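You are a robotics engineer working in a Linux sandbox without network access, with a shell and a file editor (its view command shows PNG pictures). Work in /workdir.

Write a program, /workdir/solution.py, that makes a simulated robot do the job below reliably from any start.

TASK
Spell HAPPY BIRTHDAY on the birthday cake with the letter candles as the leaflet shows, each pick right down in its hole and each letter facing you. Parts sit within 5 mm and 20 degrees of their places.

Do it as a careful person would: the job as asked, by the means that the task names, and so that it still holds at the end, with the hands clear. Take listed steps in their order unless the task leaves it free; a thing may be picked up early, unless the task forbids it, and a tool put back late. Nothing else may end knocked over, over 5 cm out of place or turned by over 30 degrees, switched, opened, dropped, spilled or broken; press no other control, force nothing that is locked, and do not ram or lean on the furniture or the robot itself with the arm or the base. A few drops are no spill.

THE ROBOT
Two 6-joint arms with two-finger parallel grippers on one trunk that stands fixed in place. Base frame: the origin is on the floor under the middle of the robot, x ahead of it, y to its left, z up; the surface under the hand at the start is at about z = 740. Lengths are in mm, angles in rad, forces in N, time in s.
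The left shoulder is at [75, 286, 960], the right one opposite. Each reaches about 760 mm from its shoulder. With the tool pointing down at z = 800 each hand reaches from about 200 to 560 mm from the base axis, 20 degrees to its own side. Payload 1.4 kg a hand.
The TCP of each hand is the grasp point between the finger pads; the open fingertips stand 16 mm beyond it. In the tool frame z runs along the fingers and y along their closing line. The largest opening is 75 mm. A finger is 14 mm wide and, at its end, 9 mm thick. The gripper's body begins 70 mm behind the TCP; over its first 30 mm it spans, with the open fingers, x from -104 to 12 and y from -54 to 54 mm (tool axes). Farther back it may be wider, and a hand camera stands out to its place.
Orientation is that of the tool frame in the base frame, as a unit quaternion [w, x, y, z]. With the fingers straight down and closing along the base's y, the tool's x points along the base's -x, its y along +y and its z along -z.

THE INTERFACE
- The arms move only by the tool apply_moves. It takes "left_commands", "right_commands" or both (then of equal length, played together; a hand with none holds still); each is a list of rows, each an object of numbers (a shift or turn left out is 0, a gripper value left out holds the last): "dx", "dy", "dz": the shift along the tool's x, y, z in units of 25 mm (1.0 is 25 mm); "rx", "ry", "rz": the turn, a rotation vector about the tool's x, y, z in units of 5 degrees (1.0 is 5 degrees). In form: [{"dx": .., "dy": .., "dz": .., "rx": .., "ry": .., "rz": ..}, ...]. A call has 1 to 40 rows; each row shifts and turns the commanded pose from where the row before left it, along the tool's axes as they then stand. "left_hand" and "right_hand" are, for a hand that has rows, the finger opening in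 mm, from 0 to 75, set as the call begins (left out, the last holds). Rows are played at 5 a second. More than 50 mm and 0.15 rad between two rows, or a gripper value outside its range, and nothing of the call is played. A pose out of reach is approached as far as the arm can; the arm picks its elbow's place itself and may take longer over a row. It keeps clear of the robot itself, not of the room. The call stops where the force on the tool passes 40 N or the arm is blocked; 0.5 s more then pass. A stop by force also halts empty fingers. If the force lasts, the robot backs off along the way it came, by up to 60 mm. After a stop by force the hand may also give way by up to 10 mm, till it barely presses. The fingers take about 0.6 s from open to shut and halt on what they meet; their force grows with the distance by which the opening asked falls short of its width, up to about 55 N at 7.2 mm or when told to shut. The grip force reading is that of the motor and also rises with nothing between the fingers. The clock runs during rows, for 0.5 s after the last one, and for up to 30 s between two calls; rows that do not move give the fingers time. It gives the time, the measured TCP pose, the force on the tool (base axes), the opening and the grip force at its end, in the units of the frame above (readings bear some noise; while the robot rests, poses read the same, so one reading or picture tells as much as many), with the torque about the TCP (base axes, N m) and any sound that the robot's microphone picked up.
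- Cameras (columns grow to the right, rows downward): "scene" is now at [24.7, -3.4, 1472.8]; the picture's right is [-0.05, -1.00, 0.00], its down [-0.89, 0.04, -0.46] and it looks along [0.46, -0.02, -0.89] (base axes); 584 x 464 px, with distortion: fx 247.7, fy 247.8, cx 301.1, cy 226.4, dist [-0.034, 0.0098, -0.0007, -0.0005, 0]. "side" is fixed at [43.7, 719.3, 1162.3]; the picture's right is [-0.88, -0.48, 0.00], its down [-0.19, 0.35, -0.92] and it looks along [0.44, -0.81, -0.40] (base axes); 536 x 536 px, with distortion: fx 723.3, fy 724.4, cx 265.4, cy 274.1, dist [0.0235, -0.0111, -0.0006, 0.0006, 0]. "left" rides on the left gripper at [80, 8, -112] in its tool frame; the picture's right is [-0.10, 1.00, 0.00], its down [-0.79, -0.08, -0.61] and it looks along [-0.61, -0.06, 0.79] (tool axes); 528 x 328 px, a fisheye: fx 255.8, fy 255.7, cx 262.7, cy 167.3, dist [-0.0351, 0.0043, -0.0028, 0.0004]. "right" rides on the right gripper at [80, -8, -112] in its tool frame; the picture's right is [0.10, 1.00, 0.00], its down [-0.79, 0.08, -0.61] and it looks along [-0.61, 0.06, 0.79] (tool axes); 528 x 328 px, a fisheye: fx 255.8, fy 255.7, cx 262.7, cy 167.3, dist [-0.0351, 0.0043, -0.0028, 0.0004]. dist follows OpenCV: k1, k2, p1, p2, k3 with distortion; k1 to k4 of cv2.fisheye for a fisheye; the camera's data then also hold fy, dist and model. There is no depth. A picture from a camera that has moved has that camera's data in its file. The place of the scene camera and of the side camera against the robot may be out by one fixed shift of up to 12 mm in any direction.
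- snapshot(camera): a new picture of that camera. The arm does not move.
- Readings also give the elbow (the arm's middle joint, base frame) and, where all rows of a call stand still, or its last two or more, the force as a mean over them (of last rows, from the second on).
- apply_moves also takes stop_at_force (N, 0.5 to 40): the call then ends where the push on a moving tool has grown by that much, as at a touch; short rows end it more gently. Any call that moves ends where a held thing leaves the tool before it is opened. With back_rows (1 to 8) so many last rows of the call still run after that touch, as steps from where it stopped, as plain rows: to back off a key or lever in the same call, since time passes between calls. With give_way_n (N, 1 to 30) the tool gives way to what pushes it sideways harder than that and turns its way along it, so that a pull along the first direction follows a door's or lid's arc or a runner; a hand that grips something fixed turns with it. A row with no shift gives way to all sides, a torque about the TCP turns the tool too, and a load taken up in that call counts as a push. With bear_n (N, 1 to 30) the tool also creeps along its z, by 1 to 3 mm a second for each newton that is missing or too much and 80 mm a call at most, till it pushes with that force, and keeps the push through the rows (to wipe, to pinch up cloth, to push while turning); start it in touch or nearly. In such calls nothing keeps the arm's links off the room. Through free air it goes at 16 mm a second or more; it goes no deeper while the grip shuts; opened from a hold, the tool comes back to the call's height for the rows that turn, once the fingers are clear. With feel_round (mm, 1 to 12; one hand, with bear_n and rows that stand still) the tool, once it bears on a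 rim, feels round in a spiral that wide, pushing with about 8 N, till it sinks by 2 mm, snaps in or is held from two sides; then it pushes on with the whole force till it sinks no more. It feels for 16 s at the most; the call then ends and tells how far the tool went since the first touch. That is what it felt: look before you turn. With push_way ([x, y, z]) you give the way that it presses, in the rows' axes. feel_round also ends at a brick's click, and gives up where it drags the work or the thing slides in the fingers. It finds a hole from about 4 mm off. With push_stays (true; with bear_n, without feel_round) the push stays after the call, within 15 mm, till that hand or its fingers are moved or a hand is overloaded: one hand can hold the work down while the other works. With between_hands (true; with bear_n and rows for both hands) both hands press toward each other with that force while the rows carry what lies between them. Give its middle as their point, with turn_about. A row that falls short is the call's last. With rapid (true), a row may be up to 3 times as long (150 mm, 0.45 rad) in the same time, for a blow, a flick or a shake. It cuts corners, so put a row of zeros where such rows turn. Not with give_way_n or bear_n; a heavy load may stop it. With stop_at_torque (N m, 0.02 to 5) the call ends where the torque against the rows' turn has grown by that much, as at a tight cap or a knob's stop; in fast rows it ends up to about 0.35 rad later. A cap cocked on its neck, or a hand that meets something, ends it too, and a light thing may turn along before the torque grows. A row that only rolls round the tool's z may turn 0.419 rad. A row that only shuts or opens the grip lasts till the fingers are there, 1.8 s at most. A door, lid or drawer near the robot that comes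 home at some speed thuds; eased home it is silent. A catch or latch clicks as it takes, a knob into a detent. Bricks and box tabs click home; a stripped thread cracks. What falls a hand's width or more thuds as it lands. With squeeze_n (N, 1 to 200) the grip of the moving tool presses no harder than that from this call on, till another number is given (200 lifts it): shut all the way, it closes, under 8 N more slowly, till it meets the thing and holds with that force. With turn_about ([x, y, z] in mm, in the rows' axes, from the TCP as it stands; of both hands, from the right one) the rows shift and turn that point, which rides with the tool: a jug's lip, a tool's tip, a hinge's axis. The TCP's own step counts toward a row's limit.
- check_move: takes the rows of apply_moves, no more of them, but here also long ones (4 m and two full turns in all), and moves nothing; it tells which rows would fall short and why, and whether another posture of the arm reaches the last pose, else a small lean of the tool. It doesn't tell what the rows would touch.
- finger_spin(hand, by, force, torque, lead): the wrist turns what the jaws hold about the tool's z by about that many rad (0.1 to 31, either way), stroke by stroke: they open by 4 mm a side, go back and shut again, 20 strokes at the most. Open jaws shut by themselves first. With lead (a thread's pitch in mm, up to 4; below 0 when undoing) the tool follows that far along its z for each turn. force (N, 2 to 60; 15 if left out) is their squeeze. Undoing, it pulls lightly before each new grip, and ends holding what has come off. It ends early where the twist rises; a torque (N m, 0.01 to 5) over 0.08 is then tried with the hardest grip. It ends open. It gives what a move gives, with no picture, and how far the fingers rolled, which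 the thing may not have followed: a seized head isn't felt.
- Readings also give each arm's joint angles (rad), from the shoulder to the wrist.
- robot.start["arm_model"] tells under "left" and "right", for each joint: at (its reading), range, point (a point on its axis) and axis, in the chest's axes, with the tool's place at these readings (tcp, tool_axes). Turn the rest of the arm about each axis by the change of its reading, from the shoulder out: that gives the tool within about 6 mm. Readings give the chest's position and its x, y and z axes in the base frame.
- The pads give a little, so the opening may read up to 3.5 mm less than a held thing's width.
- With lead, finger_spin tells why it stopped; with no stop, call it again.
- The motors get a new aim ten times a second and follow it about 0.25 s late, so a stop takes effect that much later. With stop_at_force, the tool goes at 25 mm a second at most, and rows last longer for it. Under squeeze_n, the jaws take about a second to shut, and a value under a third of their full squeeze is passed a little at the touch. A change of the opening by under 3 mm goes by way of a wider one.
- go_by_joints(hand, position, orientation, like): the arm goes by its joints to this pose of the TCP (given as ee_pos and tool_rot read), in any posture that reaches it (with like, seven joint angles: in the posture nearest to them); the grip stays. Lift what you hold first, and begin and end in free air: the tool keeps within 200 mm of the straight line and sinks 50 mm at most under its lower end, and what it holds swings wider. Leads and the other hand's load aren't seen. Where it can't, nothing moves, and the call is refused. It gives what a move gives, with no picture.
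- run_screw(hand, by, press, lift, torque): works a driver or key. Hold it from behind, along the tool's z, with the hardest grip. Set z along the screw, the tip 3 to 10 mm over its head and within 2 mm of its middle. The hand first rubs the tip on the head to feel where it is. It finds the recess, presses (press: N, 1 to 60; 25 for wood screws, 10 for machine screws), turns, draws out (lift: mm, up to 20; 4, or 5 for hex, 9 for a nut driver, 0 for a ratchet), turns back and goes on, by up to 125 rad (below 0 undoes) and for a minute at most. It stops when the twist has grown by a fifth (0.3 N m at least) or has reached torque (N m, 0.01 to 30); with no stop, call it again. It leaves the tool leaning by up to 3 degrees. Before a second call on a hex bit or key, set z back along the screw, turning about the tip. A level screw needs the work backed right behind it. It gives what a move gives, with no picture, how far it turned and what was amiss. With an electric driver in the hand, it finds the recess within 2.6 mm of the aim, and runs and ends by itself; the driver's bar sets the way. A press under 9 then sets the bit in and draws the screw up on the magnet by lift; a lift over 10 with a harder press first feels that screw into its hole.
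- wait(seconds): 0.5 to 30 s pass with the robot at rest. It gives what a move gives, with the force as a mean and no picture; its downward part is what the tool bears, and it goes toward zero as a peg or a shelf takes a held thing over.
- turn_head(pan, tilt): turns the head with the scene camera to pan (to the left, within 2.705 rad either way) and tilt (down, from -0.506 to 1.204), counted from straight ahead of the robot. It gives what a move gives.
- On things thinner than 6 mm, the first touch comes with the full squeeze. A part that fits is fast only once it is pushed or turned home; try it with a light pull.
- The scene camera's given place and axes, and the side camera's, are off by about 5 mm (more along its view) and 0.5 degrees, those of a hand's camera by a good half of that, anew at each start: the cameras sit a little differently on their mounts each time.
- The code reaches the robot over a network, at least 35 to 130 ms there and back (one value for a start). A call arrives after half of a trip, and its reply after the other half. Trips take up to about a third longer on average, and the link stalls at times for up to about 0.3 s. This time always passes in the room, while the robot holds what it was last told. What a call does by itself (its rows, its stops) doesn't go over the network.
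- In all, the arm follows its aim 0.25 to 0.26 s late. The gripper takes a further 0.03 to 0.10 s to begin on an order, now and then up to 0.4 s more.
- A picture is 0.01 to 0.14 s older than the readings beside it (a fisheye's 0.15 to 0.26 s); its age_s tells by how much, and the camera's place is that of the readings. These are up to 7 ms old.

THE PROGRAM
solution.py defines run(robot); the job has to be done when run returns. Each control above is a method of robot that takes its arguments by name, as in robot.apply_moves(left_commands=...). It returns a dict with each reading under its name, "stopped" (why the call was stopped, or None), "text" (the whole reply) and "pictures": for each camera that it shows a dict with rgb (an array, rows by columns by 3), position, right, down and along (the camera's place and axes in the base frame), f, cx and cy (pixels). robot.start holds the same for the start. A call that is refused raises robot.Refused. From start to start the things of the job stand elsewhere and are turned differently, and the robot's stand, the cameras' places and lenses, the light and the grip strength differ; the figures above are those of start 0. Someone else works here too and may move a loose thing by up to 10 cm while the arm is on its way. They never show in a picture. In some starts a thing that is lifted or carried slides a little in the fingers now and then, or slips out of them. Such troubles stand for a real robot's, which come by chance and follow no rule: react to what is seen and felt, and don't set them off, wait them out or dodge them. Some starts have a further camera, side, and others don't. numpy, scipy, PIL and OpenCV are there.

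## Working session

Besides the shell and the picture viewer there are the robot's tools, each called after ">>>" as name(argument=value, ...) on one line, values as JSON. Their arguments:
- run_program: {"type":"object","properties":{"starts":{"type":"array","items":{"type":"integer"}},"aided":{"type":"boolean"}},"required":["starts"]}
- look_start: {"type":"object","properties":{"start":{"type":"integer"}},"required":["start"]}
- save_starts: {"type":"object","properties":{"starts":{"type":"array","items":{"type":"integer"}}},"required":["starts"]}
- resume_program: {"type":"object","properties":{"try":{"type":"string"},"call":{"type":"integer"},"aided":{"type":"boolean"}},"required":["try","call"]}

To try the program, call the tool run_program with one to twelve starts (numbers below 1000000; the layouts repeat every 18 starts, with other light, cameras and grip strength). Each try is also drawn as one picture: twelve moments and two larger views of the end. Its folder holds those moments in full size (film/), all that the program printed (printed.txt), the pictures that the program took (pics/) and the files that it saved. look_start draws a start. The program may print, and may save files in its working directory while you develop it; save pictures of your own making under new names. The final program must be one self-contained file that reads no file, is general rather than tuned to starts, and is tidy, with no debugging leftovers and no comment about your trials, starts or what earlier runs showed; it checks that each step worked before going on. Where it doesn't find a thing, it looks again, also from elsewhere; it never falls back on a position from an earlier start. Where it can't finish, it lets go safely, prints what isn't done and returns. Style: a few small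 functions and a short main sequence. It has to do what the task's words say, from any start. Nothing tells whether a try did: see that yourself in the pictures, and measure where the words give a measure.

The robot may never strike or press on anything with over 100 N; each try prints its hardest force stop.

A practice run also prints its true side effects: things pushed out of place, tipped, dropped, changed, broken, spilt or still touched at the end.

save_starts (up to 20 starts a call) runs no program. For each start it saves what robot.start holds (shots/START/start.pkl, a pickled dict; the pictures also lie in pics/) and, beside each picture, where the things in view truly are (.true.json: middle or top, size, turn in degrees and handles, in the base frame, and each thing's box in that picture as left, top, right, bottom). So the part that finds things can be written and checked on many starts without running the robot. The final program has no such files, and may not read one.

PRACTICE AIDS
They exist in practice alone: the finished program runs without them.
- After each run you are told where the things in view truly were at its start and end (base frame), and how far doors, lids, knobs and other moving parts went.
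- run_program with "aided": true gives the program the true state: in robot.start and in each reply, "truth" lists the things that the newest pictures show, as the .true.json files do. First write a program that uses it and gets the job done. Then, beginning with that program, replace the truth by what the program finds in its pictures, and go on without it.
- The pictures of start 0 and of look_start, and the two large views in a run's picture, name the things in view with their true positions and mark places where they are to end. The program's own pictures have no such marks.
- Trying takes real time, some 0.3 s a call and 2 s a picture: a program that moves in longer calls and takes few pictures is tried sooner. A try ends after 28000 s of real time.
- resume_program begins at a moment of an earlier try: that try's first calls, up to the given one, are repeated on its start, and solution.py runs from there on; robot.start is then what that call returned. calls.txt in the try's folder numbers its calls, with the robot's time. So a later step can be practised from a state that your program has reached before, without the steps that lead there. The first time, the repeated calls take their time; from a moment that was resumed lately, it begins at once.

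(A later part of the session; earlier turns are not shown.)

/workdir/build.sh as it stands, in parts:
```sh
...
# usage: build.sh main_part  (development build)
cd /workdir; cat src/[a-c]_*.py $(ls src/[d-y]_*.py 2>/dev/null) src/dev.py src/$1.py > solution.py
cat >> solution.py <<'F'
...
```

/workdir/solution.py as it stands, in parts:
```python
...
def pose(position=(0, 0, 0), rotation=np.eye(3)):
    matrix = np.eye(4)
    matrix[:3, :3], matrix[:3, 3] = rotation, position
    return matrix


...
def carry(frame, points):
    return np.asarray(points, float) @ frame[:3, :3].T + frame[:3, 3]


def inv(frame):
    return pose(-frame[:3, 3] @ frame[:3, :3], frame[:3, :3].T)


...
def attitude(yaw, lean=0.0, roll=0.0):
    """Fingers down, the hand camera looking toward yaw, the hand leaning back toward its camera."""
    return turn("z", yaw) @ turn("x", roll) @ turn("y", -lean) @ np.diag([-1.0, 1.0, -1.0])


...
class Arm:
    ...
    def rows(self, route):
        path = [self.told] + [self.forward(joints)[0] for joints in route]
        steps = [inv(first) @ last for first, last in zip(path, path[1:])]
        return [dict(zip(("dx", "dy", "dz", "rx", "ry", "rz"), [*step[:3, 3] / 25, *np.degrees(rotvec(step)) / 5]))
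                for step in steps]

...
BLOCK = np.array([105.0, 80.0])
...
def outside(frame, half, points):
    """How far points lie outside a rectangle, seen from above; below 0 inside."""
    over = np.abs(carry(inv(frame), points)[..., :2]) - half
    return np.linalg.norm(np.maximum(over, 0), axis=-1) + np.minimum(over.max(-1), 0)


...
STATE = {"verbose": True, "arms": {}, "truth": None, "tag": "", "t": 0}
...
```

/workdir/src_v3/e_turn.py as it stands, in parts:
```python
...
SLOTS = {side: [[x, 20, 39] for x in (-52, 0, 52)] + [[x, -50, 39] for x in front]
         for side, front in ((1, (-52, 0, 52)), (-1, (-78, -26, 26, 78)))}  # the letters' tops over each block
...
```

```bash
cd /workdir && cat src/c_calib.py src/d_table.py src/e_turn.py
```

```text
# ---------------------------------------------------------------- calibration on the cake's rings

FINGERTIPS = np.array([[5.0, -38.8, 16.0], [5.0, 38.8, 16.0]])


def rise(arm):
    """Lift the hand clear: first slowly and straight up, then, at the end of its reach, a little inward too."""
    for lift, step in ((32, 8), (np.inf, 30)):
        tool = arm.tool(arm.aim)
        inward = (arm.pivots[0] - tool[:3, 3]) * [1, 1, 0]
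        ways = [[0, 0, min(lift, CLEAR - tool[2, 3])] + pull * inward for pull in (0, 0.03, 0.06, 0.1)]
        ways = [way for way in ways if way[2] > 5 and arm.solve(shifted(tool, way)) is not None]
        if ways:
            steer(arm, ways[0], step=step, rest=0)


def park(*arms):
    """Take the hands up and out of the head camera's way."""
    goals = {arm: pose([230, 480 * arm.side, 980], attitude(0)) for arm in arms}
    for arm in arms:
        with suppress(Trouble):
            rise(arm)
        if np.linalg.norm(arm.read[:3, 3] - arm.told[:3, 3]) > 10:
            arm.relearn()
    if any(np.linalg.norm(arm.tool() - goal) > 10 for arm, goal in goals.items()):
        move(goals)


def find_cake(robot):
    """The cake's pose as the head camera sees it, if need be with the head turned."""
    pan, tilt = robot.start["head pan, tilt"]
    for aside in (0, 0.3, -0.3):
        if aside:
            robot.turn_head(pan=pan + aside, tilt=tilt)
        view = snap(robot, "scene")
        cake = spot_cake(view)
        if cake is not None:
            return cake, view
    raise Trouble("the cake isn't to be seen")


def apart(first, last):
    """How far the cake's ends lie apart in two poses."""
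    ends = [[130, 0, 0], [-130, 0, 0]]
    return np.linalg.norm(carry(first, ends) - carry(last, ends), axis=1).max()


def viewpoint(arm, point, rotation, distance):
    """The tool's pose from which the camera has the point in clear view, just short of the fingers."""
    sight = arm.eye()[:3, 3] + distance * np.array([-0.36, 0, 0.93])
    return pose(point - rotation @ sight, rotation)


def fingertips(arm, views):
    """The pixels of both open fingertips: what stays dark in every picture is finger."""
    light = np.max([view.rgb[..., 0] for view in views], 0).astype(np.float32)
    found = []
    for column, row in views[0].pixels(FINGERTIPS, arm.mount).astype(int):
        window = cv2.resize(light[row - 25:row + 25, column - 25:column + 25], None, fx=4, fy=4)
        labels, count = ndimage.label(window < np.mean(np.percentile(window, [3, 60])))
        rows, columns = np.nonzero(labels == labels.flat[window[-1].argmin() + window[:-1].size])
        found.append((np.array([columns[rows < rows.min() + 6].mean(), rows.min()]) - 1.5) / 4 + [column - 25, row - 25])
    return np.array(found)


def sightings(arm, cake):
    """Joint readings, pictures and the camera's true pose in the cake's frame, in varied postures."""
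    found = []
    postures = [(-35, 30, 0, 215), (25, 10, 15, 260), (0, 5, -15, 200), (-60, 10, 15, 215), (-90, 25, 0, 190),
                (-100, 10, -12, 250), (-80, 35, 10, 215), (-45, 20, -15, 200), (-10, 25, 0, 260), (-70, 25, -10, 200),
                (10, 35, -10, 215), (-30, 10, 0, 200), (-50, 40, 10, 250)]
    for yaw, lean, roll, distance in postures:
        goal = viewpoint(arm, cake[:3, 3], attitude(arm.side * yaw, lean, arm.side * roll), distance)
        if len(found) < 7 and reach(arm, goal, opening=75):
            view = arm.look()
            camera = sight_cake(view, inv(cake) @ view.camera)
            if camera is not None:
                found.append((arm.followed, view, camera))
    park(arm)
    return found


def fit_errors(seen, cake):
    """Set the arms' errors so that all sightings agree on one pose of the cake. Gives it, and the sightings that do."""
    tips = {arm: fingertips(arm, [view for _, view, _ in found]) for arm, found in seen.items()}

    def apply(values):
        for i, arm in enumerate(seen):
            arm.errors = values[4 + 12 * i:16 + 12 * i]
        return shifted(cake, values[:3]) @ flat(0, 0, values[3], 0)

    def misses(values):
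        frame, gaps, others = apply(values), [], list(values / spread)
        for arm, found in seen.items():
            for joints, view, camera in found:
                model, true = arm.tool(joints) @ arm.eye(), frame @ camera
                gaps += [*(model[:3, 3] - true[:3, 3]), *np.degrees(rotvec(model @ inv(true))) / 0.2]
            others += list((view.pixels(FINGERTIPS, arm.eye()) - tips[arm]).ravel())
        return np.r_[others, gaps]

    spread = np.r_[15, 15, 1.5, 1.5, np.tile([0.04] * 6 + [0.4] * 3 + [4] * 3, len(seen))]
    fit = least_squares(misses, np.zeros(len(spread)), x_scale=spread, loss="soft_l1", f_scale=2)
    gaps = fit.fun[len(spread) + 4 * len(seen):]
    STATE["tips"] = tips  #DEV
    dbg("calibration", fit.x[:4], "rms", gaps.reshape(-1, 6).std(0), "tips", fit.fun[len(spread):len(spread) + 8], *[(len(seen[a]), np.degrees(a.errors[:6]), a.errors[6:]) for a in seen])  #DEV
    worst = iter(np.abs(gaps).reshape(-1, 6).max(1))
    return apply(fit.x), {arm: [sighting for sighting in found if next(worst) < 6] for arm, found in seen.items()}


def balance(arm, found):
    """Take the icing's colour for the hand camera's white."""
    icing = np.median([view.sample(view.log, grid(100, 12, 4), camera) for _, view, camera in found], (1, 2))
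    arm.white = np.exp(np.median(icing - icing[:, 1:2], 0))


def calibrate(robot, arms):
    """Find both arms' errors. Gives the head camera's error."""
    cake, _ = find_cake(robot)
    for _ in range(4):
        seen, before = {}, cake
        for arm in arms:
            seen[arm] = sightings(arm, before)
            cake, _ = find_cake(robot)
            if apart(cake, before) > 5 or len(seen[arm]) < 4:
                break
            balance(arm, seen[arm])
        else:
            _, seen = fit_errors(seen, cake)
            if min(map(len, seen.values())) >= 4:
                return fit_errors(seen, cake)[0] @ inv(cake)
    raise Trouble("the hand cameras don't make out the cake")


# ---------------------------------------------------------------- the rest of the table, from the head camera

BLOCK = np.array([105.0, 80.0])
BLOCK_SHADES = {1: (0.17, -0.06, 0.11), -1: (-0.5, 0.075, 0.03)}  # lightness, redness and blueness beyond the table's


def corners(half):
    return np.array([[-1, -1, 0], [1, -1, 0], [1, 1, 0], [-1, 1, 0]]) * [*half, 0]


def outside(frame, half, points):
    """How far points lie outside a rectangle, seen from above; below 0 inside."""
    over = np.abs(carry(inv(frame), points)[..., :2]) - half
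    return np.linalg.norm(np.maximum(over, 0), axis=-1) + np.minimum(over.max(-1), 0)


def spot_block(view, cake, side):
    """The pose of the candle block on one side of the cake, by its colour against the table's and its four edges."""
    shades = view.log @ np.float32([[1 / 3, 1, -1], [1 / 3, -1, 0], [1 / 3, 0, 1]])
    table = np.median(view.sample(shades, grid(100, 450, 10, TABLE) + cake[:3, 3] * [1, 1, 0], view.camera), (0, 1))
    wood = np.exp(-np.sum(((shades - table - BLOCK_SHADES[side]) / [0.35, 0.05, 0.14]) ** 2, 2))
    step, found = 3.2, []
    for degrees in range(-150, -29, 3):
        frame = flat(430, 340 * side, degrees, BLOCK_TOP)
        plan = carry(frame, grid(340, 340, step))
        seen = cv2.GaussianBlur(view.sample(view.log, plan, view.camera), (0, 0), 0.8)
        score = 25 * cv2.blur(view.sample(wood, plan, view.camera), np.int32(2 * BLOCK / step))
        for axis, half, length in ((1, BLOCK[0], BLOCK[1]), (0, BLOCK[1], BLOCK[0])):
            slope = ndimage.uniform_filter1d(np.gradient(seen, axis=axis), int(1.7 * length / step), axis=1 - axis)
            edge = np.log(np.minimum(np.linalg.norm(slope, axis=2), 0.2) + 0.005)
            score = score + np.roll(edge, round(half / step), axis) + np.roll(edge, -round(half / step), axis)
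        allowed = (outside(cake, BOARD, plan) > 70) & (side * (plan[..., 1] - cake[1, 3]) > 100)
        score[~allowed | (np.linalg.norm(plan - frame[:3, 3], axis=2) > 240)] = -np.inf
        at = np.unravel_index(score.argmax(), score.shape)
        found.append((score[at], flat(*plan[at][:2], degrees, BLOCK_TOP)))
    return max(found, key=lambda fit: fit[0])[1]


def free_depth(view, cake, blocks):
    """Between which x the table is free round the cake: from its front edge to the leaflet's foot."""
    plan = carry(flat(*cake[:2, 3], 0, TABLE), grid(350, 180, 3))
    blue = view.log[..., 2] - view.log[..., 0]
    white = np.median(view.sample(blue, carry(cake, grid(100, 15, 5)), view.camera))
    foreign = view.sample(blue, plan, view.camera) > white - 0.3
    eye = view.camera[:3, 3]
    for z in np.arange(TABLE, ICING + 30, 15):
        above = plan + (eye - plan) * (z - TABLE) / (eye[2] - TABLE)
        for frame, half in [(cake, BOARD)] + [(block, BLOCK) for block in blocks]:
            foreign &= outside(frame, half, above) > 6
    x = plan[ndimage.binary_opening(foreign, np.ones((4, 8))), 0]
    return x[x < cake[0, 3]].max(initial=plan[0, 0, 0]), x[x > cake[0, 3]].min(initial=plan[0, -1, 0])


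# ---------------------------------------------------------------- turning the cake between both hands

FACING, HANDY = -90.0, np.array([390.0, 0.0, ICING])
DRAG, GYRATION = 10.0, 85.0  # the cake's friction on the table (N) and its lever (mm)
CONTACTS = [([120, y, 0], [1, 0, 0]) for y in (0, -40, 40)] + [([x, 70, 0], [0, 1, 0]) for x in (0, -35, 35, -70, 70)]
HAND = [[x, y, -70] for x in (-104, 12) for y in (-54, 54)] + [[100, -30, -112], [100, 30, -112], [0, 0, 16]]
SLOTS = {side: [[x, 20, 39] for x in (-52, 0, 52)] + [[x, -50, 39] for x in front]
         for side, front in ((1, (-52, 0, 52)), (-1, (-78, -26, 26, 78)))}  # the letters' tops over each block


class Room:
    """The cake and what stands round it."""

    def __init__(self, robot, arms, fix):
        self.robot, self.arms, self.fix = robot, arms, fix
        self.towed = dict.fromkeys(arms, 0.0)
        self.look()

    def look(self):
        """Find everything anew with the head camera."""
        park(*self.arms)
        tag("room scene", fix=self.fix)  #DEV
        cake, view = find_cake(self.robot)
        self.cake, view.camera = self.fix @ cake, self.fix @ view.camera
        self.blocks = {arm: spot_block(view, self.cake, arm.side) for arm in self.arms}
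        self.front, self.back = free_depth(view, self.cake, self.blocks.values())
        self.stock = {arm: set(WORDS) for arm in self.arms}  # the letters that may stand on each arm's block
        dbg("cake", self.cake[:2, 3], round(heading(self.cake)), "room", round(self.front), round(self.back), [(b[:2, 3], round(heading(b))) for b in self.blocks.values()], "gap", round(self.cake_gap(self.cake)))  #DEV

    def glance(self):
        """A picture from the head, with the camera's true pose."""
        view = snap(self.robot, "scene")
        view.camera = self.fix @ view.camera
        return view

    def gap(self, points):
        """How far points lie from the blocks and the leaflet's foot."""
        return np.min([outside(block, BLOCK, points) for block in self.blocks.values()] + [self.back - points[..., 0]], 0)

    def cake_gap(self, cake):
        ends = corners(BOARD)
        return self.gap(carry(cake, np.linspace(ends, np.roll(ends, 1, 0), 16))).min()

    def admits(self, tool):
        """Whether a hand that reaches down beside the cake clears the candles and the leaning leaflet."""
        points = carry(tool, HAND)
        letters = carry(inv(tool), np.concatenate([carry(block, SLOTS[arm.side]) for arm, block in self.blocks.items()]))
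        return (np.max(points[:, 0] - (points[:, 2] - TABLE) / 1.9) < self.back - 8
                and np.linalg.norm(letters[letters[:, 2] < 30, :2], axis=1).min(initial=np.inf) > 46
                and min(outside(block, BLOCK, points[-1]) for block in self.blocks.values()) > -5)

    def spot(self, cake):
        """Where the cake should come to stand: handy for both arms, and with room for the turn that it still needs."""
        places = grid(110, 150, 10) + HANDY
        swing = np.linspace(0, wrap(heading(cake) - FACING), 7)
        ends = corners(BOARD)
        outline = np.concatenate([np.linspace(ends, np.roll(ends, 1, 0), 8) @ turn("z", FACING + s).T for s in swing])
        gaps = self.gap(places[:, :, None] + outline.reshape(-1, 3)).min(2)
        cost = (10 * np.maximum(22 - gaps, 0) + 5 * np.maximum(self.front + 110 - places[..., 0], 0)
                + np.linalg.norm((places - HANDY) * [1, 0.7, 0], axis=2))
        return flat(*places[np.unravel_index(cost.argmin(), cost.shape)][:2], FACING)


def pushes(cake, contact, shift, spin):
    """The forces with which two fingertips, at the contact and opposite, drag the cake so. None if they'd slip."""
    lever, normal = np.array(contact) @ cake[:3, :3].T
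    radial, size = lever / np.linalg.norm(lever), np.hypot(np.linalg.norm(shift), GYRATION * spin)
    drag = DRAG / 2 * shift / size
    couple = DRAG / 2 * GYRATION ** 2 * spin / size * np.cross([0, 0, 1], lever) / (lever @ lever)
    for squeeze in range(3, 11):
        forces = {sign: drag + sign * (couple - squeeze * radial) for sign in (1, -1)}
        if all(-sign * force @ normal > 0.82 * np.linalg.norm(force) for sign, force in forces.items()):
            return forces
    return None


def hand_route(arm, room, stages, contact, forces):
    """Joint commands that bring a hand down at the contact, push along with the cake and lift off; or None."""
    point, normal = np.array(contact, float)
    middle = stages[len(stages) // 2]
    toward = (carry(middle, point) - arm.pivots[0]) @ middle[:3, :3]
    way = np.sign(np.cross(normal, toward)[2])
    yaw = np.degrees(np.arctan2(normal[1], normal[0])) + 90 * way
    loose = np.zeros(3)
    keys = ([(stages[0], 30, 75, loose), (stages[0], 30, -22, loose), (stages[0], 13, -22, loose)]
            + [(stage, 13, -22, force) for stage, force in zip(stages, forces)]
            + [(stages[-1], 13, -22, loose), (stages[-1], 30, -22, loose), (stages[-1], 30, 65, loose)])
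    for lean, roll in ((10, 15), (25, 15), (0, 15), (25, 0), (40, 5), (10, -10), (-15, 15), (35, -10)):
        route = []
        for stage, gap, height, force in keys:
            tool = stage @ pose(point + gap * normal + [0, 0, height], attitude(yaw, lean, roll * way)) @ pose([0, 0, -16])
            joints = arm.solve(tool, 0.05) if room.admits(tool) else None
            if joints is None:
                break
            route.append(arm.pressing(joints, force))
        else:
            if passes({arm: route}):
                return route
    return None


def plan_stroke(room, goal):
    """The routes of both hands for the stroke that brings the cake nearest to the goal."""
    cake = room.cake
    way, angle = goal[:3, 3] - cake[:3, 3], wrap(heading(goal) - heading(cake))
    turns = [t for t in (angle, *range(-100, 101, 20)) if abs(t) <= 100 and abs(wrap(angle - t)) <= abs(angle)]
    options = [(share, t) for share in (1, 0.5, 0) for t in turns if share * np.linalg.norm(way) + 2 * abs(t) > 12]
    options.sort(key=lambda o: (1 - o[0]) * np.linalg.norm(way) + 2 * abs(wrap(angle - o[1])))
    for least in (min(10, room.cake_gap(cake) - 3), -12):
        for share, degrees in options:
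            stages = [shifted(cake, s * share * way) @ flat(0, 0, s * degrees, 0) for s in np.linspace(0, 1, 7)]
            if min(map(room.cake_gap, stages)) < least:
                continue
            holds = [(contact, [pushes(stage, contact, share * way, np.radians(degrees)) for stage in stages])
                     for contact in CONTACTS]
            holds = [(contact, forces) for contact, forces in holds if all(forces)]
            for contact, forces in sorted(holds, key=lambda hold: -abs((stages[3][:3, :3] @ hold[0][0])[1])):
                left, routes = np.sign((stages[3][:3, :3] @ contact[0])[1]), {}
                for arm in room.arms:
                    sign = left * arm.side
                    routes[arm] = hand_route(arm, room, stages, sign * np.array(contact), [f[sign] for f in forces])
                    if routes[arm] is None:
                        break
                else:
                    if passes(routes):
                        dbg("stroke", share, degrees, contact, least, forces[3])  #DEV
                        return routes
    return None


def follow(routes, first, last, step):
    """Lead both hands through a part of their routes, by about step mm a row."""
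    filled = {arm: [] for arm in routes}
    for i in range(first, last + 1):
        count = max(strides(arm, route[i - 1:i + 1], step) for arm, route in routes.items())
        for arm, route in routes.items():
            filled[arm] += list(np.linspace(route[i - 1], route[i], int(1.1 * count) + 2)[1:])
    play(filled)


def slide_cake(room, routes):
    """Make one stroke, unless the cake has moved by the time that the hands are beside it."""
    last = len(routes[room.arms[0]]) - 1
    move({arm: arm.tool(route[0]) for arm, route in routes.items()}, opening=0, squeeze_n=10)
    check_cake(room.glance(), room.cake)
    follow(routes, 1, 1, 15)
    check_cake(room.glance(), room.cake)
    follow(routes, 2, last - 1, 8)
    follow(routes, last, last, 20)


def face_cake(room):
    """Bring the cake round to face the robot, within reach of both hands."""
    for strokes_left in range(9, -1, -1):
        goal = room.spot(room.cake)
        off, askew = np.linalg.norm(goal[:2, 3] - room.cake[:2, 3]), abs(wrap(heading(room.cake) - FACING))
        routes = plan_stroke(room, goal) if strokes_left and (off > 30 or askew > 5) else None
        if routes is None:
            break
        with suppress(Trouble):
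            slide_cake(room, routes)
        room.look()
    if askew > 12:
        raise Trouble("the cake can't be turned to face the front")
```

```bash
cd /workdir && cat src/f_candle.py src/g_place.py; cat src/dev.py src/exp9.py
```

```text
# ---------------------------------------------------------------- candles in a picture
# A candle's frame: x along its writing, y toward its back, z up from the point of its pick.

MIDDLE = np.array([0.0, 0.0, 45.7])
IN_BLOCK, IN_CAKE = 20.0, 22.0  # how deep a pick stands in a hole
BOWL = [(-1, 0), (-1, 1), (0.25, 1), (0.8, 0.92), (1, 0.74), (0.8, 0.56), (0.25, 0.48), (-1, 0.48)]
STROKES = {
    "H": [[(-1, 0), (-1, 1)], [(1, 0), (1, 1)], [(-1, 0.5), (1, 0.5)]],
    "A": [[(-1, 0), (0, 1), (1, 0)], [(-0.6, 0.33), (0.6, 0.33)]],
    "P": [BOWL],
    "Y": [[(-1, 1), (0, 0.5), (1, 1)], [(0, 0.5), (0, 0)]],
    "B": [[(-1, 0), (-1, 1), (0.2, 1), (0.7, 0.92), (0.85, 0.76), (0.7, 0.6), (0.2, 0.52), (-1, 0.52)],
          [(0.2, 0.52), (0.8, 0.44), (1, 0.26), (0.8, 0.08), (0.3, 0), (-1, 0)]],
    "I": [[(0, 0), (0, 1)], [(-0.6, 0), (0.6, 0)], [(-0.6, 1), (0.6, 1)]],
    "R": [BOWL, [(0, 0.48), (1, 0)]],
    "T": [[(-1, 1), (1, 1)], [(0, 0), (0, 1)]],
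    "D": [[(-1, 0), (-1, 1), (-0.1, 1), (0.65, 0.86), (1, 0.5), (0.65, 0.14), (-0.1, 0), (-1, 0)]]}
HUES = {"H": (0.61, 0.20), "A": (0.505, 0.405), "P": (0.20, 0.28), "Y": (0.25, 0.50), "B": (0.58, 0.30),
        "I": (0.34, 0.20), "R": (0.19, 0.415), "T": (0.48, 0.20), "D": (0.49, 0.307)}  # shares of red and green
ON_CAKE = [(0.333, 0.333), (0.42, 0.28)]
WOODS = [(0.39, 0.335), (0.44, 0.342), (0.425, 0.32), (0.47, 0.355)]


def solids(letter):
    """The letter as convex pieces, each given by its corner points."""
    angles = np.arange(8) * np.pi / 4
    cap = np.array([[2.0 * np.cos(a), y, 2.0 * np.sin(a)] for a in angles for y in (-3.3, 3.3)])
    return np.array([np.concatenate([cap + MIDDLE + [7.6 * u, 0, 21.4 * (v - 0.5)] for u, v in ends])
                     for line in STROKES[letter] for ends in zip(line, line[1:])])


def tints(view):
    """For each letter, how well each pixel has its colour, from 0 to 1."""
    rgb = (view.rgb.astype(np.float32) + 3) / view.white
    hue, gaps = rgb[..., :2] / rgb.sum(2, keepdims=True) - 1 / 3, {}
    for name, shares in [*HUES.items(), *enumerate(view.backdrops)]:
        own = np.float32(shares) - 1 / 3
        deeper = np.maximum(hue @ own / (own @ own), 1)[..., None] if name in HUES and name != "D" else 1
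        gaps[name] = np.linalg.norm(hue - deeper * own, axis=2)
    found = {}
    for letter in HUES:
        rival = np.min([gap for name, gap in gaps.items() if name != letter], 0)
        found[letter] = np.clip(0.5 + 1.2 * (rival - gaps[letter]) / (rival + gaps[letter]), 0, 1)
    found["D"] = np.minimum(found["D"] + found["B"], 1)  # in shade, brown can't be told from orange
    return found


class Patch:
    """A small square of a picture round one letter, as a camera aimed straight at it would see it."""
    HALF, STEP = 26.0, 0.8

    def __init__(self, view, letter, point):
        ray = point - view.camera[:3, 3]
        self.distance, self.solids = np.linalg.norm(ray), solids(letter)
        facing = Rotation.align_vectors([ray, view.camera[:3, 0]], [[0, 0, 1], [1, 0, 0]], [np.inf, 1])[0]
        self.camera = pose(view.camera[:3, 3], facing.as_matrix())
        points = carry(self.camera, grid(self.HALF, self.HALF, self.STEP, self.distance))
        others = np.max([tint for name, tint in view.tints.items() if name not in (letter, "B", "D")], 0)
        self.seen = cv2.GaussianBlur(view.sample(view.tints[letter], points, view.camera), (0, 0), 0.8)
        self.weight = view.sample(1 - cv2.dilate(others, np.ones((3, 3))), points, view.camera)

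    def drawn(self, candle):
        points = carry(inv(self.camera) @ candle, self.solids)
        fine = 3 * (points[..., :2] * self.distance / points[..., 2:] + self.HALF) / self.STEP + 1
        image = np.zeros(np.multiply(self.seen.shape, 3), np.uint8)
        for piece in np.int32(fine * 16):
            cv2.fillConvexPoly(image, cv2.convexHull(piece), 255, shift=4)
        small = cv2.resize(image, self.seen.shape, interpolation=cv2.INTER_AREA)
        return cv2.GaussianBlur(small.astype(np.float32) / 255, (0, 0), 1.1)

    def overlap(self, candle):
        drawn = self.drawn(candle)
        return np.sum(self.weight * np.minimum(drawn, self.seen)) / (np.sum(self.weight * np.maximum(drawn, self.seen)) + 20)


def fit_candle(views, letter, guess, spread, rounds=6):
    """The candle's pose that best explains the pictures, and how well it does in the worst of them (0 to 1)."""
    centred = guess @ pose(MIDDLE)
    patches = [Patch(view, letter, centred[:3, 3]) for view in views]

    def placed(change):
        return nudged(centred, change) @ pose(-MIDDLE)

    def misses(change):
        images = [0.7 * patch.weight * (patch.drawn(placed(change)) - patch.seen) for patch in patches]
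        return np.r_[np.ravel(images), change / spread]

    change, steps = np.zeros(6), np.diag([3, 3, 3, 0.7, 0.7, 0.7])
    for _ in range(rounds):
        slopes = np.transpose([(misses(change + step) - misses(change - step)) / (2 * step.sum()) for step in steps])
        step = np.linalg.lstsq(slopes, -misses(change), rcond=None)[0]
        change = min((change + size * step for size in (0, 0.5, 1, 2, 4)), key=lambda c: np.sum(misses(c) ** 2))
    STATE["patches"] = patches  #DEV
    return placed(change), min(patch.overlap(placed(change)) for patch in patches)


def blobs(view, letter, frame, half):
    """Where the letter's colour gathers on a level rectangle, the strongest place first."""
    step = 1.5
    plan = view.sample(view.tints[letter], carry(frame, grid(*half, step)), view.camera)
    spots = peaks(ndimage.gaussian_filter(plan, 9 / step, mode="constant"), 0.15, 15) * step - half
    return carry(frame, np.c_[spots, np.zeros(len(spots))])


def standing(view, letter, block):
    """The pose of a candle that stands on a block, perhaps spun in its hole; or None."""
    best, found = 0.3, None
    for spot, spin in product(blobs(view, letter, shifted(block, MIDDLE - [0, 0, IN_BLOCK]), BLOCK)[:3], (0, 55, -55)):
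        if best < 0.6 or not spin:
            guess = flat(*spot[:2], heading(block) + spin, BLOCK_TOP - IN_BLOCK)
            candle, overlap = fit_candle([view], letter, guess, [2, 2, 10, 10, 10, 2])
            score = overlap - 0.001 * abs(wrap(heading(candle) - heading(block)))
            if score > best:
                best, found = score, candle
    STATE["overlap"] = best  #DEV
    return found


# ---------------------------------------------------------------- taking a candle

WORDS = "HAPPYBIRTHDAY"
GRIP = 51.0  # how far above the pick's point the fingers hold a letter
TOW = 45.0  # how far a block may be drawn from its place
OUTLOOKS = [(-30, 25), (-10, 25), (-50, 20), (-30, 10), (10, 15), (-60, 10), (-10, 40), (-70, 25)]


def survey(room, arm, point, yaw, skip=0):
    """A hand's picture of a place from its front; with skip, from elsewhere."""
    park(*(other for other in room.arms if other is not arm))
    for aside, lean in np.roll(OUTLOOKS, -skip, 0):
        if reach(arm, viewpoint(arm, point, attitude(yaw + 90 + arm.side * aside, lean), 235), opening=75):
            return arm.look()
    raise Trouble(f"the {arm.hand} hand can't get a look")


def take_stock(room, arm, attempt):
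    """The candles that stand on an arm's block, by letter, and the picture that shows them."""
    block = room.blocks[arm]
    tag("survey", block=block)  #DEV
    front = survey(room, arm, carry(block, [0, -15, 20]), heading(block), 2 * attempt)
    candles = {letter: standing(front, letter, block) for letter in room.stock[arm]}
    room.stock[arm] = {letter for letter, candle in candles.items() if candle is not None}
    return {letter: candles[letter] for letter in room.stock[arm]}, front


def approach(arm, candle, mouth, attempt):
    """Bring the open hand over a candle, in the easiest grip that also serves at the hole's mouth.
    Gives the tool's pose at the grip, in the candle's frame, and its skew, by which the candle spins as the grip shuts."""
    options = []
    for skew, lean in product((0, 15, -15, 30, -30, 45, -45), (20, 28, 12, 4)):
        hold = pose([0, 0, GRIP], attitude(90 - 90 * arm.side, lean))
        grip = flat(0, 0, skew, 0) @ hold
        stops = ([shifted(candle, way) @ grip for way in ([0, 0, 55], [-7, 0, -4], [0, 0, 80])]
                 + [shifted(mouth, [0, 0, z]) @ hold for z in (55, -40)])
        route = [arm.solve(stop, 0.08) for stop in stops]
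        if all(joints is not None for joints in route):
            stretch = max(0, *(1 - joints[2] for joints in route))
            options.append((abs(skew) / 15 + abs(lean - (20, 8, 28)[attempt % 3]) / 8 + 12 * stretch, skew, grip, stops))
    for _, skew, grip, stops in sorted(options, key=lambda option: option[0]):
        if reach(arm, *stops, opening=26 + abs(skew) / 4):
            dbg("grip", skew, round(np.degrees(np.arccos(-grip[2, 2]))), "checks", STATE.pop("checks", 0))  #DEV
            return grip, skew
    raise Trouble(f"the {arm.hand} hand can't reach the candle")


def squared(held):
    """A candle's pose in the tool's frame, once the fingers have squared it up between them."""
    back = np.array([0, np.sign(held[1, 1]), 0])
    up = held[:3, 2] * [1, 0, 1] / np.linalg.norm(held[[0, 2], 2])
    return pose(carry(held, MIDDLE) * [1, 0, 1], np.transpose([np.cross(back, up), back, up])) @ pose(-MIDDLE)


def refit(views, letter, candle, spread):
    """The upright pose of a candle that should stand near a known one."""
    candle, overlap = fit_candle(views, letter, candle, spread)
    dbg("fit", STATE["tag"], candle[:3, 3], round(heading(candle)), round(overlap, 2))  #DEV
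    if overlap < 0.17:
        raise Trouble(f"the {letter} isn't where it should be")
    return flat(*carry(candle, MIDDLE)[:2], heading(candle), candle[2, 3])


def grasp(arm, letter, candle, front, mouth, attempt):
    """Grip a standing candle."""
    dbg("standing", candle[:3, 3], round(heading(candle)), nearest(letter, candle))  #DEV
    grip, skew = approach(arm, candle, mouth, attempt)
    tag("above", letter=letter, candle=candle)  #DEV
    above = arm.look()
    candle = refit([front, above], letter, candle, [1, 1, 3, 6, 6, 6])
    move({arm: candle @ grip}, straight=True, step=12)
    settle(arm, candle @ grip, 1.5)
    tag("at", letter=letter, candle=candle)  #DEV
    candle = refit([above, arm.look()], letter, candle, [1, 1, 2, 2, 2, 2])
    settle(arm, candle @ grip, 2)
    arm.held = squared(inv(arm.tool()) @ candle @ flat(0, 0, skew, 0))
    for squeeze in (7, 20):
        fingers(arm, 0, squeeze_n=squeeze)
    arm.origin = arm.tool() @ arm.held @ pose([0, 0, IN_BLOCK]), arm.held
    if not 4 < arm.width < 11:
        let_go(arm)
        raise Trouble(f"the fingers haven't shut on the {letter}")


def let_go(arm):
    """Ease off, open the fingers and lift the hand."""
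    with suppress(Trouble):
        move({arm: arm.tool()}, rest=2)
    arm.held = None
    fingers(arm, min(arm.width + 13, 75))
    rise(arm)


def fetch(room, hole, attempt):
    """Draw the letter for a hole out of its block. Gives the arm that holds it."""
    letter = WORDS[hole]
    for arm in room.arms:
        if letter in room.stock[arm]:
            candles, front = take_stock(room, arm, attempt)
            if letter in candles:
                grasp(arm, letter, candles[letter], front, room.cake @ pose(HOLES[hole]), attempt)
                room.stock[arm].remove(letter)
                rise(arm)
                return arm
    raise Trouble(f"no {letter} is to be seen")


def tow_block(room, arm, attempt):
    """Draw a block a little way by its middlemost candle, if the hand wouldn't get at all of them."""
    block = room.blocks[arm]
    nearest_x = carry(block, [[-60, -50, 0], [60, -50, 0]])[:, 0].min()
    farthest = np.linalg.norm((carry(block, [[-52, 20, 0], [52, 20, 0]]) - arm.pivots[0])[:, :2], axis=1).max()
    need = 265 - nearest_x if nearest_x < 238 else 500 - farthest if farthest > 520 else 0
    way = np.clip(room.towed[arm] + need, -TOW, TOW) - room.towed[arm]
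    dbg("tow?", arm.hand, round(nearest_x), round(farthest), round(way))  #DEV
    if abs(way) < 15:
        return
    candles, front = take_stock(room, arm, attempt)
    offsets = {letter: (candle - block)[:2, 3] for letter, candle in candles.items()}
    if offsets:
        letter = min(offsets, key=lambda name: abs(offsets[name][1]) - 0.5 * np.sign(way) * offsets[name][0])
        grasp(arm, letter, candles[letter], front, shifted(candles[letter], [way, 0, 40]), attempt)
        goal, room.towed[arm] = shifted(arm.tool(), [way, 0, 0]), room.towed[arm] + way
        with suppress(Trouble):
            for _ in range(8):
                error = (goal - arm.tool())[:3, 3]
                if error[0] * np.sign(way) < 3 or np.linalg.norm((arm.tool(arm.aim) - arm.tool())[:3, 3]) > 45:
                    break
                steer(arm, np.clip(0.8 * error, -20, 20), step=4)
                dbg("tow", letter, (goal - arm.tool())[:3, 3], "lag", (arm.tool() - arm.tool(arm.aim))[:3, 3], arm.force)  #DEV
        let_go(arm)
        room.look()


# ---------------------------------------------------------------- putting it in

def find_tip(arm, view):
    """Move the held candle's point the shortest way onto the line of sight where the picture shows it."""
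    step, eye = 0.25, arm.eye()
    y, z = np.meshgrid(np.arange(-12, 12.1, step), np.arange(-25, 28, step))
    tan = np.clip(view.log[..., 1] - view.log[..., 2], -0.1, 0.7)
    seen = view.sample(tan, carry(arm.held, np.stack([0 * y, y, z], -1)), eye)
    y, z = np.meshgrid(np.arange(-3.5, 3.6, step), np.arange(-7, 11, step))
    pick = cv2.GaussianBlur(np.float32(np.abs(y) < 1.3 * np.clip(z / 5, -1, 1)), (0, 0), 0.6 / step)
    spots = peaks(cv2.matchTemplate(seen, pick, cv2.TM_CCOEFF_NORMED), 0.8, 9) * step + [3.5 - 12, 7 - 25]
    dbg("aisle tip", np.r_[0, spots[0]] if len(spots) else None, "w", arm.width, nearest(STATE["info"]["letter"], arm.tool()))  #DEV
    if not len(spots):
        raise Trouble("the pick's point isn't to be seen")
    ray = carry(arm.held, [0, *spots[0]]) - eye[:3, 3]
    arm.held = pose(eye[:3, 3] + ray * (ray @ (arm.held - eye)[:3, 3]) / (ray @ ray), arm.held[:3, :3])


def feel_tip(arm, camera):
    """Move the held candle's point along the line of sight to the icing, given the camera's pose over it."""
    ray = carry(inv(arm.eye()), arm.held[:3, 3])
    share = np.clip(-camera[2, 3] / (camera[2, :3] @ ray), 0.94, 1.06)
    dbg("MISS", (share - 1) * np.linalg.norm(ray), nearest(STATE["info"]["letter"], arm.tool()))  #DEV
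    arm.held = pose(carry(arm.eye(), share * ray), arm.held[:3, :3])


def by_rings(view, cake, holes):
    """The cake's pose, refined by the rings of these holes."""
    guess = inv(cake) @ view.camera
    camera, matched = fit_rings(view, guess, ring_pixels(view, guess), holes, np.array([0.3, 0.3, 0.7, 3, 3, 3]), 9)
    dbg("rings", len(matched), (camera - guess)[:3, 3], np.degrees(rotvec(camera @ inv(guess))))  #DEV
    return view.camera @ inv(camera)


def lower(arm, mouth):
    """Lower the pick by short steps that keep it over the hole, and push till it stops. Tells whether it went in."""
    def tip():
        return (arm.tool() @ arm.held - mouth)[:3, 3]

    move({arm: shifted(mouth, [0, 0, 16]) @ inv(arm.held)}, straight=True, step=10)
    path = [tip()]  #DEV
    for _ in range(10):
        if tip()[2] < 3.5 or (arm.tool() - arm.tool(arm.aim))[2, 3] > 20:
            break
        steer(arm, np.r_[-0.7 * tip()[:2], -3.5])
        path.append(tip())  #DEV
    for pull, drop in ((0.4, 18), (0, 10), (0, 10), (0, 10)):
        height = tip()[2]
        steer(arm, np.r_[-pull * tip()[:2], -drop], step=4)
        path.append(tip())  #DEV
        if height - tip()[2] < 0.35 * drop:
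            break
    dbg("lower", *path[-4:], "lag", (arm.tool() - arm.tool(arm.aim))[:3, 3])  #DEV
    return tip()[2] < -13


def put_back(*arms):
    """Return any held candle to its block."""
    for arm in filter(Arm.holds, arms):
        mouth, arm.held = arm.origin
        with suppress(Trouble):
            rise(arm)
            move({arm: shifted(mouth, [0, 0, 60]) @ inv(arm.held)})
            for aside in (0, 2, -2, 4, -4):
                if lower(arm, mouth @ pose([aside, 0, 0])):
                    break
        let_go(arm)


def seated(view, cake, hole):
    """Whether a picture shows the right letter standing in a hole."""
    view.backdrops = ON_CAKE
    overlap = fit_candle([view], WORDS[hole], cake @ pose(HOLES[hole] - [0, 0, IN_CAKE]), [1, 1, 3, 1, 1, 1.5])[1]
    dbg("seated", hole, round(overlap, 2))  #DEV
    return overlap > 0.12


def insert(arm, cake, hole):
    """Get the held pick right down into its hole. Gives the cake's pose as last seen.
    The hand's camera looks along the row, so it takes aim from between the rows."""
    (x, y, _), free = HOLES[hole], HOLES[hole:]
    for _ in range(4):
        move({arm: cake @ pose([x, y - 20 * np.sign(y), 14]) @ inv(arm.held)}, straight=True, step=15)
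        tag("aisle", letter=WORDS[hole], held=arm.held, cake=cake, hole=hole)  #DEV
        view = arm.look()
        find_tip(arm, view)
        cake = by_rings(view, cake, free)
        if lower(arm, cake @ pose(HOLES[hole])):
            return cake
        tag("miss", letter=WORDS[hole], held=arm.held, cake=cake, hole=hole)  #DEV
        view = arm.look()
        feel_tip(arm, inv(by_rings(view, cake, free)) @ view.camera)
        rise(arm)
    raise Trouble("the pick doesn't find its hole")


def put(room, arm, hole):
    """Carry the held candle over the cake, set it in its hole and see that it stands there."""
    move({arm: room.cake @ pose([np.clip(HOLES[hole, 0], -55, 55), 0, 52]) @ inv(arm.held)})
    tag("station", letter=WORDS[hole], held=arm.held, cake=room.cake, hole=hole)  #DEV
    view = arm.look()
    check_cake(view, room.cake)
    cake = insert(arm, by_rings(view, room.cake, HOLES[hole:]), hole)
    let_go(arm)
    room.cake = flat(*cake[:2, 3], heading(cake))
    tag("up", letter=WORDS[hole], cake=cake, hole=hole)  #DEV
    if not seated(arm.look(), cake, hole):
        raise Trouble(f"the {WORDS[hole]} doesn't stand in its hole")
    dbg("placed", nearest(WORDS[hole], cake @ pose(HOLES[hole])))  #DEV


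# ---------------------------------------------------------------- the job

def arrange(room, attempt):
    """Bring the blocks and the cake to where the hands can work on them."""
    for arm in room.arms:
        tow_block(room, arm, attempt)
    face_cake(room)


def proofread(room, holes):
    """Those of these holes in which neither hand's camera sees the right letter stand."""
    for arm in room.arms:
        if holes:
            tag("final", cake=room.cake)  #DEV
            view = survey(room, arm, carry(room.cake, [0, 0, 20]), heading(room.cake), 1)
            holes = [hole for hole in holes if not seated(view, room.cake, hole)]
    return holes


def set_candle(room, hole):
    """Get one letter into its hole. After a trouble, look anew and try again; at length, with a fresh grip."""
    dbg("=====", hole, WORDS[hole], STATE["t"])  #DEV
    for attempt in range(6):
        try:
            if attempt == 3:
                put_back(*room.arms)
            if attempt:
                room.look()
            arm = next((arm for arm in room.arms if arm.holds()), None)
            if arm is None:
                if attempt and not proofread(room, [hole]):
                    return
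                if attempt or not hole:
                    arrange(room, attempt)
                arm = fetch(room, hole, attempt)
            return put(room, arm, hole)
        except (Trouble, room.robot.Refused) as trouble:
            reason = trouble
            report(room, hole, trouble)  #DEV
    raise Trouble(reason)


def run(robot):
    arms = [Arm(robot, hand) for hand in ("left", "right")]
    missing = list(range(len(WORDS)))
    try:
        park(*arms)
        tag("calib")  #DEV
        room = Room(robot, arms, calibrate(robot, arms))
        for hole in range(len(WORDS)):
            set_candle(room, hole)
            missing.remove(hole)
        missing = proofread(room, range(len(WORDS)))
    except (Trouble, robot.Refused) as trouble:
        print(f"Stopped: {trouble}.")
    with suppress(Trouble, robot.Refused):
        put_back(*arms)
        park(*arms)
    if missing:
        print("Not done:", ", ".join(f"{WORDS[hole]} in hole {hole + 1}" for hole in missing))
    else:
        print("The cake reads HAPPY BIRTHDAY.")

# ---------------------------------------------------------------- development only
import pickle as _pickle, time as _time
np.set_printoptions(precision=1, suppress=True, linewidth=200)
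LOG = []
_dev = open("dev.txt", "w")
def dbg(*a):
    print(*a, file=_dev, flush=True)
STATE = {"verbose": True, "arms": {}, "truth": None, "tag": "", "t": 0}
def trace_move(arm, reply):
    STATE["arms"][arm.hand] = dict(read=arm.read, aim=arm.aim, joints=arm.joints, width=arm.width, force=arm.force, errors=arm.errors.copy(), tool=arm.tool(), eye=arm.eye(), white=arm.white)
    STATE["t"] = reply["t"]
    extra = [l for l in reply['text'].split('\n') if not l.startswith(('t:', 'left_', 'right_', 'chest', 'head', 'left joints allow', 'right joints allow', 'stops so far'))]
    LOG.append(("move", arm.hand, reply["t"], dict(STATE["arms"][arm.hand]), extra))
    if STATE["verbose"] or extra:
        dbg("   ", arm.hand[0], reply["t"], arm.tool()[:3, 3], "err", arm.read[:3, 3] - arm.told[:3, 3], np.degrees(rotvec(arm.read @ inv(arm.told))), "F", arm.force, "w", arm.width, reply[arm.hand + "_grip_force"], extra or "")
def trace_snap(camera, reply):
    STATE["truth"] = reply.get("truth")
    p = dict(reply["pictures"][camera]); p["png"] = cv2.imencode(".png", np.asarray(p.pop("rgb")))[1]
    LOG.append(("snap", camera, p, {h: dict(a) for h, a in STATE["arms"].items()}, reply.get("truth"), STATE["tag"], STATE["t"], dict(STATE.get("info", {}))))
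def tag(text, **info):
    STATE["tag"] = text; STATE["info"] = info
def true_thing(name):
    t = [t for t in STATE["truth"] if name in t["name"]][0]
    return pose([*t["centre"][:2], t["foot_top_z"][1]], turn("z", t["yaw"]))
def save_log(robot):
    _pickle.dump((dict(robot.start), LOG), open("log.pkl", "wb"))
COLOUR = dict(H="red", A="yellow", P="blue", Y="green", B="orange", I="purple", R="teal", T="pink", D="brown")
def nearest(letter, frame):
    ts = [t for t in STATE["truth"] or [] if COLOUR[letter] + " letter" in t["name"]]
    if not ts: return None
    t = min(ts, key=lambda t: np.linalg.norm(t["centre"] - frame[:3, 3]))
    return t["centre"], t["yaw"], t["tilt"]
def report(room, hole, trouble):
    print(hole, WORDS[hole], str(trouble)[:90]); dbg('TROUBLE', trouble, [(a.tool()[:3, 3], a.width) for a in room.arms]); tag('trouble', letter=WORDS[hole], hole=hole)
    for a in room.arms:
        if abs(a.tool()[1, 3]) < 470 or a.tool()[2, 3] < 950: a.look()
    dbg([(x['name'][:6], x['centre'], x['yaw'], x['tilt']) for x in STATE['truth'] or [] if x['tilt'] > 7 or 'letter' not in x['name']])
job = run
def main(robot):
    STATE['verbose']=False
    job(robot); tag('scene'); snap(robot,'scene')
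```

```bash
cd /workdir && cp -r src src_v4 && cat > mkfinal.sh <<'F'
#!/bin/bash
# final build: the a..g parts without the development lines
cd /workdir
python - <<'P'
import glob, re
text = "".join(l for f in sorted(glob.glob("src/[a-g]_*.py")) for l in open(f) if not l.rstrip().endswith("#DEV"))
text = re.sub(r"\n{4,}", "\n\n\n", text).rstrip() + "\n"
open("solution.py", "w").write(text)
P
python -m py_compile solution.py
grep -nE "dbg|STATE|trace_|tag\(|#DEV|nearest\(|truth" solution.py
awk 'length > 120 {print FILENAME": "FNR": "length}' solution.py
wc -l solution.py
F
chmod +x mkfinal.sh && ./mkfinal.sh; python -m pyflakes solution.py 2>&1 | head
```

```text
solution.py: 498: 121
solution.py: 656: 122
solution.py: 665: 121
solution.py: 709: 123
solution.py: 856: 125
solution.py: 928: 123
solution.py: 938: 121
1181 solution.py
python3.13: No module named pyflakes
```

```bash
cd /workdir && python - <<'P'
import re
def sub(f, a, b):
    s = open(f).read(); assert s.count(a) == 1, (f, a, s.count(a)); open(f, "w").write(s.replace(a, b))
sub("src/c_calib.py", """        labels, count = ndimage.label(window < np.mean(np.percentile(window, [3, 60])))
""", """        labels, _ = ndimage.label(window < np.mean(np.percentile(window, [3, 60])))
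""")
sub("src/c_calib.py", """        found.append((np.array([columns[rows < rows.min() + 6].mean(), rows.min()]) - 1.5) / 4 + [column - 25, row - 25])
""", """        top = np.array([columns[rows < rows.min() + 6].mean(), rows.min()])
        found.append((top - 1.5) / 4 + [column - 25, row - 25])
""")
sub("src/e_turn.py", """        return np.min([outside(block, BLOCK, points) for block in self.blocks.values()] + [self.back - points[..., 0]], 0)
""", """        gaps = [outside(block, BLOCK, points) for block in self.blocks.values()]
        return np.min(gaps + [self.back - points[..., 0]], 0)
""")
sub("src/e_turn.py", """        letters = carry(inv(tool), np.concatenate([carry(block, SLOTS[arm.side]) for arm, block in self.blocks.items()]))
""", """        letters = np.concatenate([carry(inv(tool) @ block, SLOTS[arm.side]) for arm, block in self.blocks.items()])
""")
sub("src/e_turn.py", """            tool = stage @ pose(point + gap * normal + [0, 0, height], attitude(yaw, lean, roll * way)) @ pose([0, 0, -16])
""", """            tips = stage @ pose(point + gap * normal + [0, 0, height], attitude(yaw, lean, roll * way))
            tool = tips @ pose([0, 0, -16])
""")
sub("src/f_candle.py", """        return np.sum(self.weight * np.minimum(drawn, self.seen)) / (np.sum(self.weight * np.maximum(drawn, self.seen)) + 20)
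""", """        both, either = np.minimum(drawn, self.seen), np.maximum(drawn, self.seen)
        return np.sum(self.weight * both) / (np.sum(self.weight * either) + 20)
""")
sub("src/g_place.py", """    Gives the tool's pose at the grip, in the candle's frame, and its skew, by which the candle spins as the grip shuts.\"\"\"
""", """    Gives the tool's pose at the grip, in the candle's frame, and the skew that the candle loses as the grip shuts.\"\"\"
""")
sub("src/g_place.py", """            options.append((abs(skew) / 15 + abs(lean - (20, 8, 28)[attempt % 3]) / 8 + 12 * stretch, skew, grip, stops))
""", """            cost = abs(skew) / 15 + abs(lean - (20, 8, 28)[attempt % 3]) / 8 + 12 * stretch
            options.append((cost, skew, grip, stops))
""")
P
./mkfinal.sh; python - <<'P'
import ast, builtins
src = open("/workdir/solution.py").read(); tree = ast.parse(src)
stores, loads = {}, set()
for n in ast.walk(tree):
    if isinstance(n, ast.Name):
        (loads.add(n.id) if isinstance(n.ctx, ast.Load) else stores.setdefault(n.id, n.lineno))
    elif isinstance(n, (ast.FunctionDef, ast.ClassDef)): stores.setdefault(n.name, n.lineno)
    elif isinstance(n, ast.Attribute) and isinstance(n.ctx, ast.Load): loads.add(n.attr)
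    elif isinstance(n, ast.Attribute): stores.setdefault(n.attr, n.lineno)
    elif isinstance(n, ast.arg): stores.setdefault(n.arg, n.lineno)
    elif isinstance(n, (ast.Import, ast.ImportFrom)):
        for a in n.names: stores.setdefault((a.asname or a.name), n.lineno)
    elif isinstance(n, ast.ExceptHandler) and n.name: stores.setdefault(n.name, n.lineno)
print("unused", {k: v for k, v in stores.items() if k not in loads})
names = {n.id for n in ast.walk(tree) if isinstance(n, ast.Name) and isinstance(n.ctx, ast.Load)}
print("undefined", [n for n in names if n not in stores and not hasattr(builtins, n)])
for f in ast.walk(tree):
    if isinstance(f, ast.FunctionDef):
        st = {n.id for n in ast.walk(f) if isinstance(n, ast.Name) and isinstance(n.ctx, ast.Store)} | {a.arg for a in f.args.args}
        ld = {n.id for n in ast.walk(f) if isinstance(n, ast.Name) and isinstance(n.ctx, ast.Load)}
        if st - ld - {"_", "self"}: print(f.name, st - ld)
P
```

```text
1186 solution.py
unused {'run': 1168, '__init__': 82, '_': 242}
undefined []
by_rings {'matched'}
```

```bash
cd /workdir && sed -i 's/    camera, matched = fit_rings(view, guess, ring_pixels(view, guess), holes, np.array(\[0.3, 0.3, 0.7, 3, 3, 3\]), 9)/    camera, _ = fit_rings(view, guess, ring_pixels(view, guess), holes, np.array([0.3, 0.3, 0.7, 3, 3, 3]), 9)/; s/dbg("rings", len(matched),/dbg("rings", len(_),/' src/g_place.py && ./mkfinal.sh
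```

```text
1186 solution.py
```

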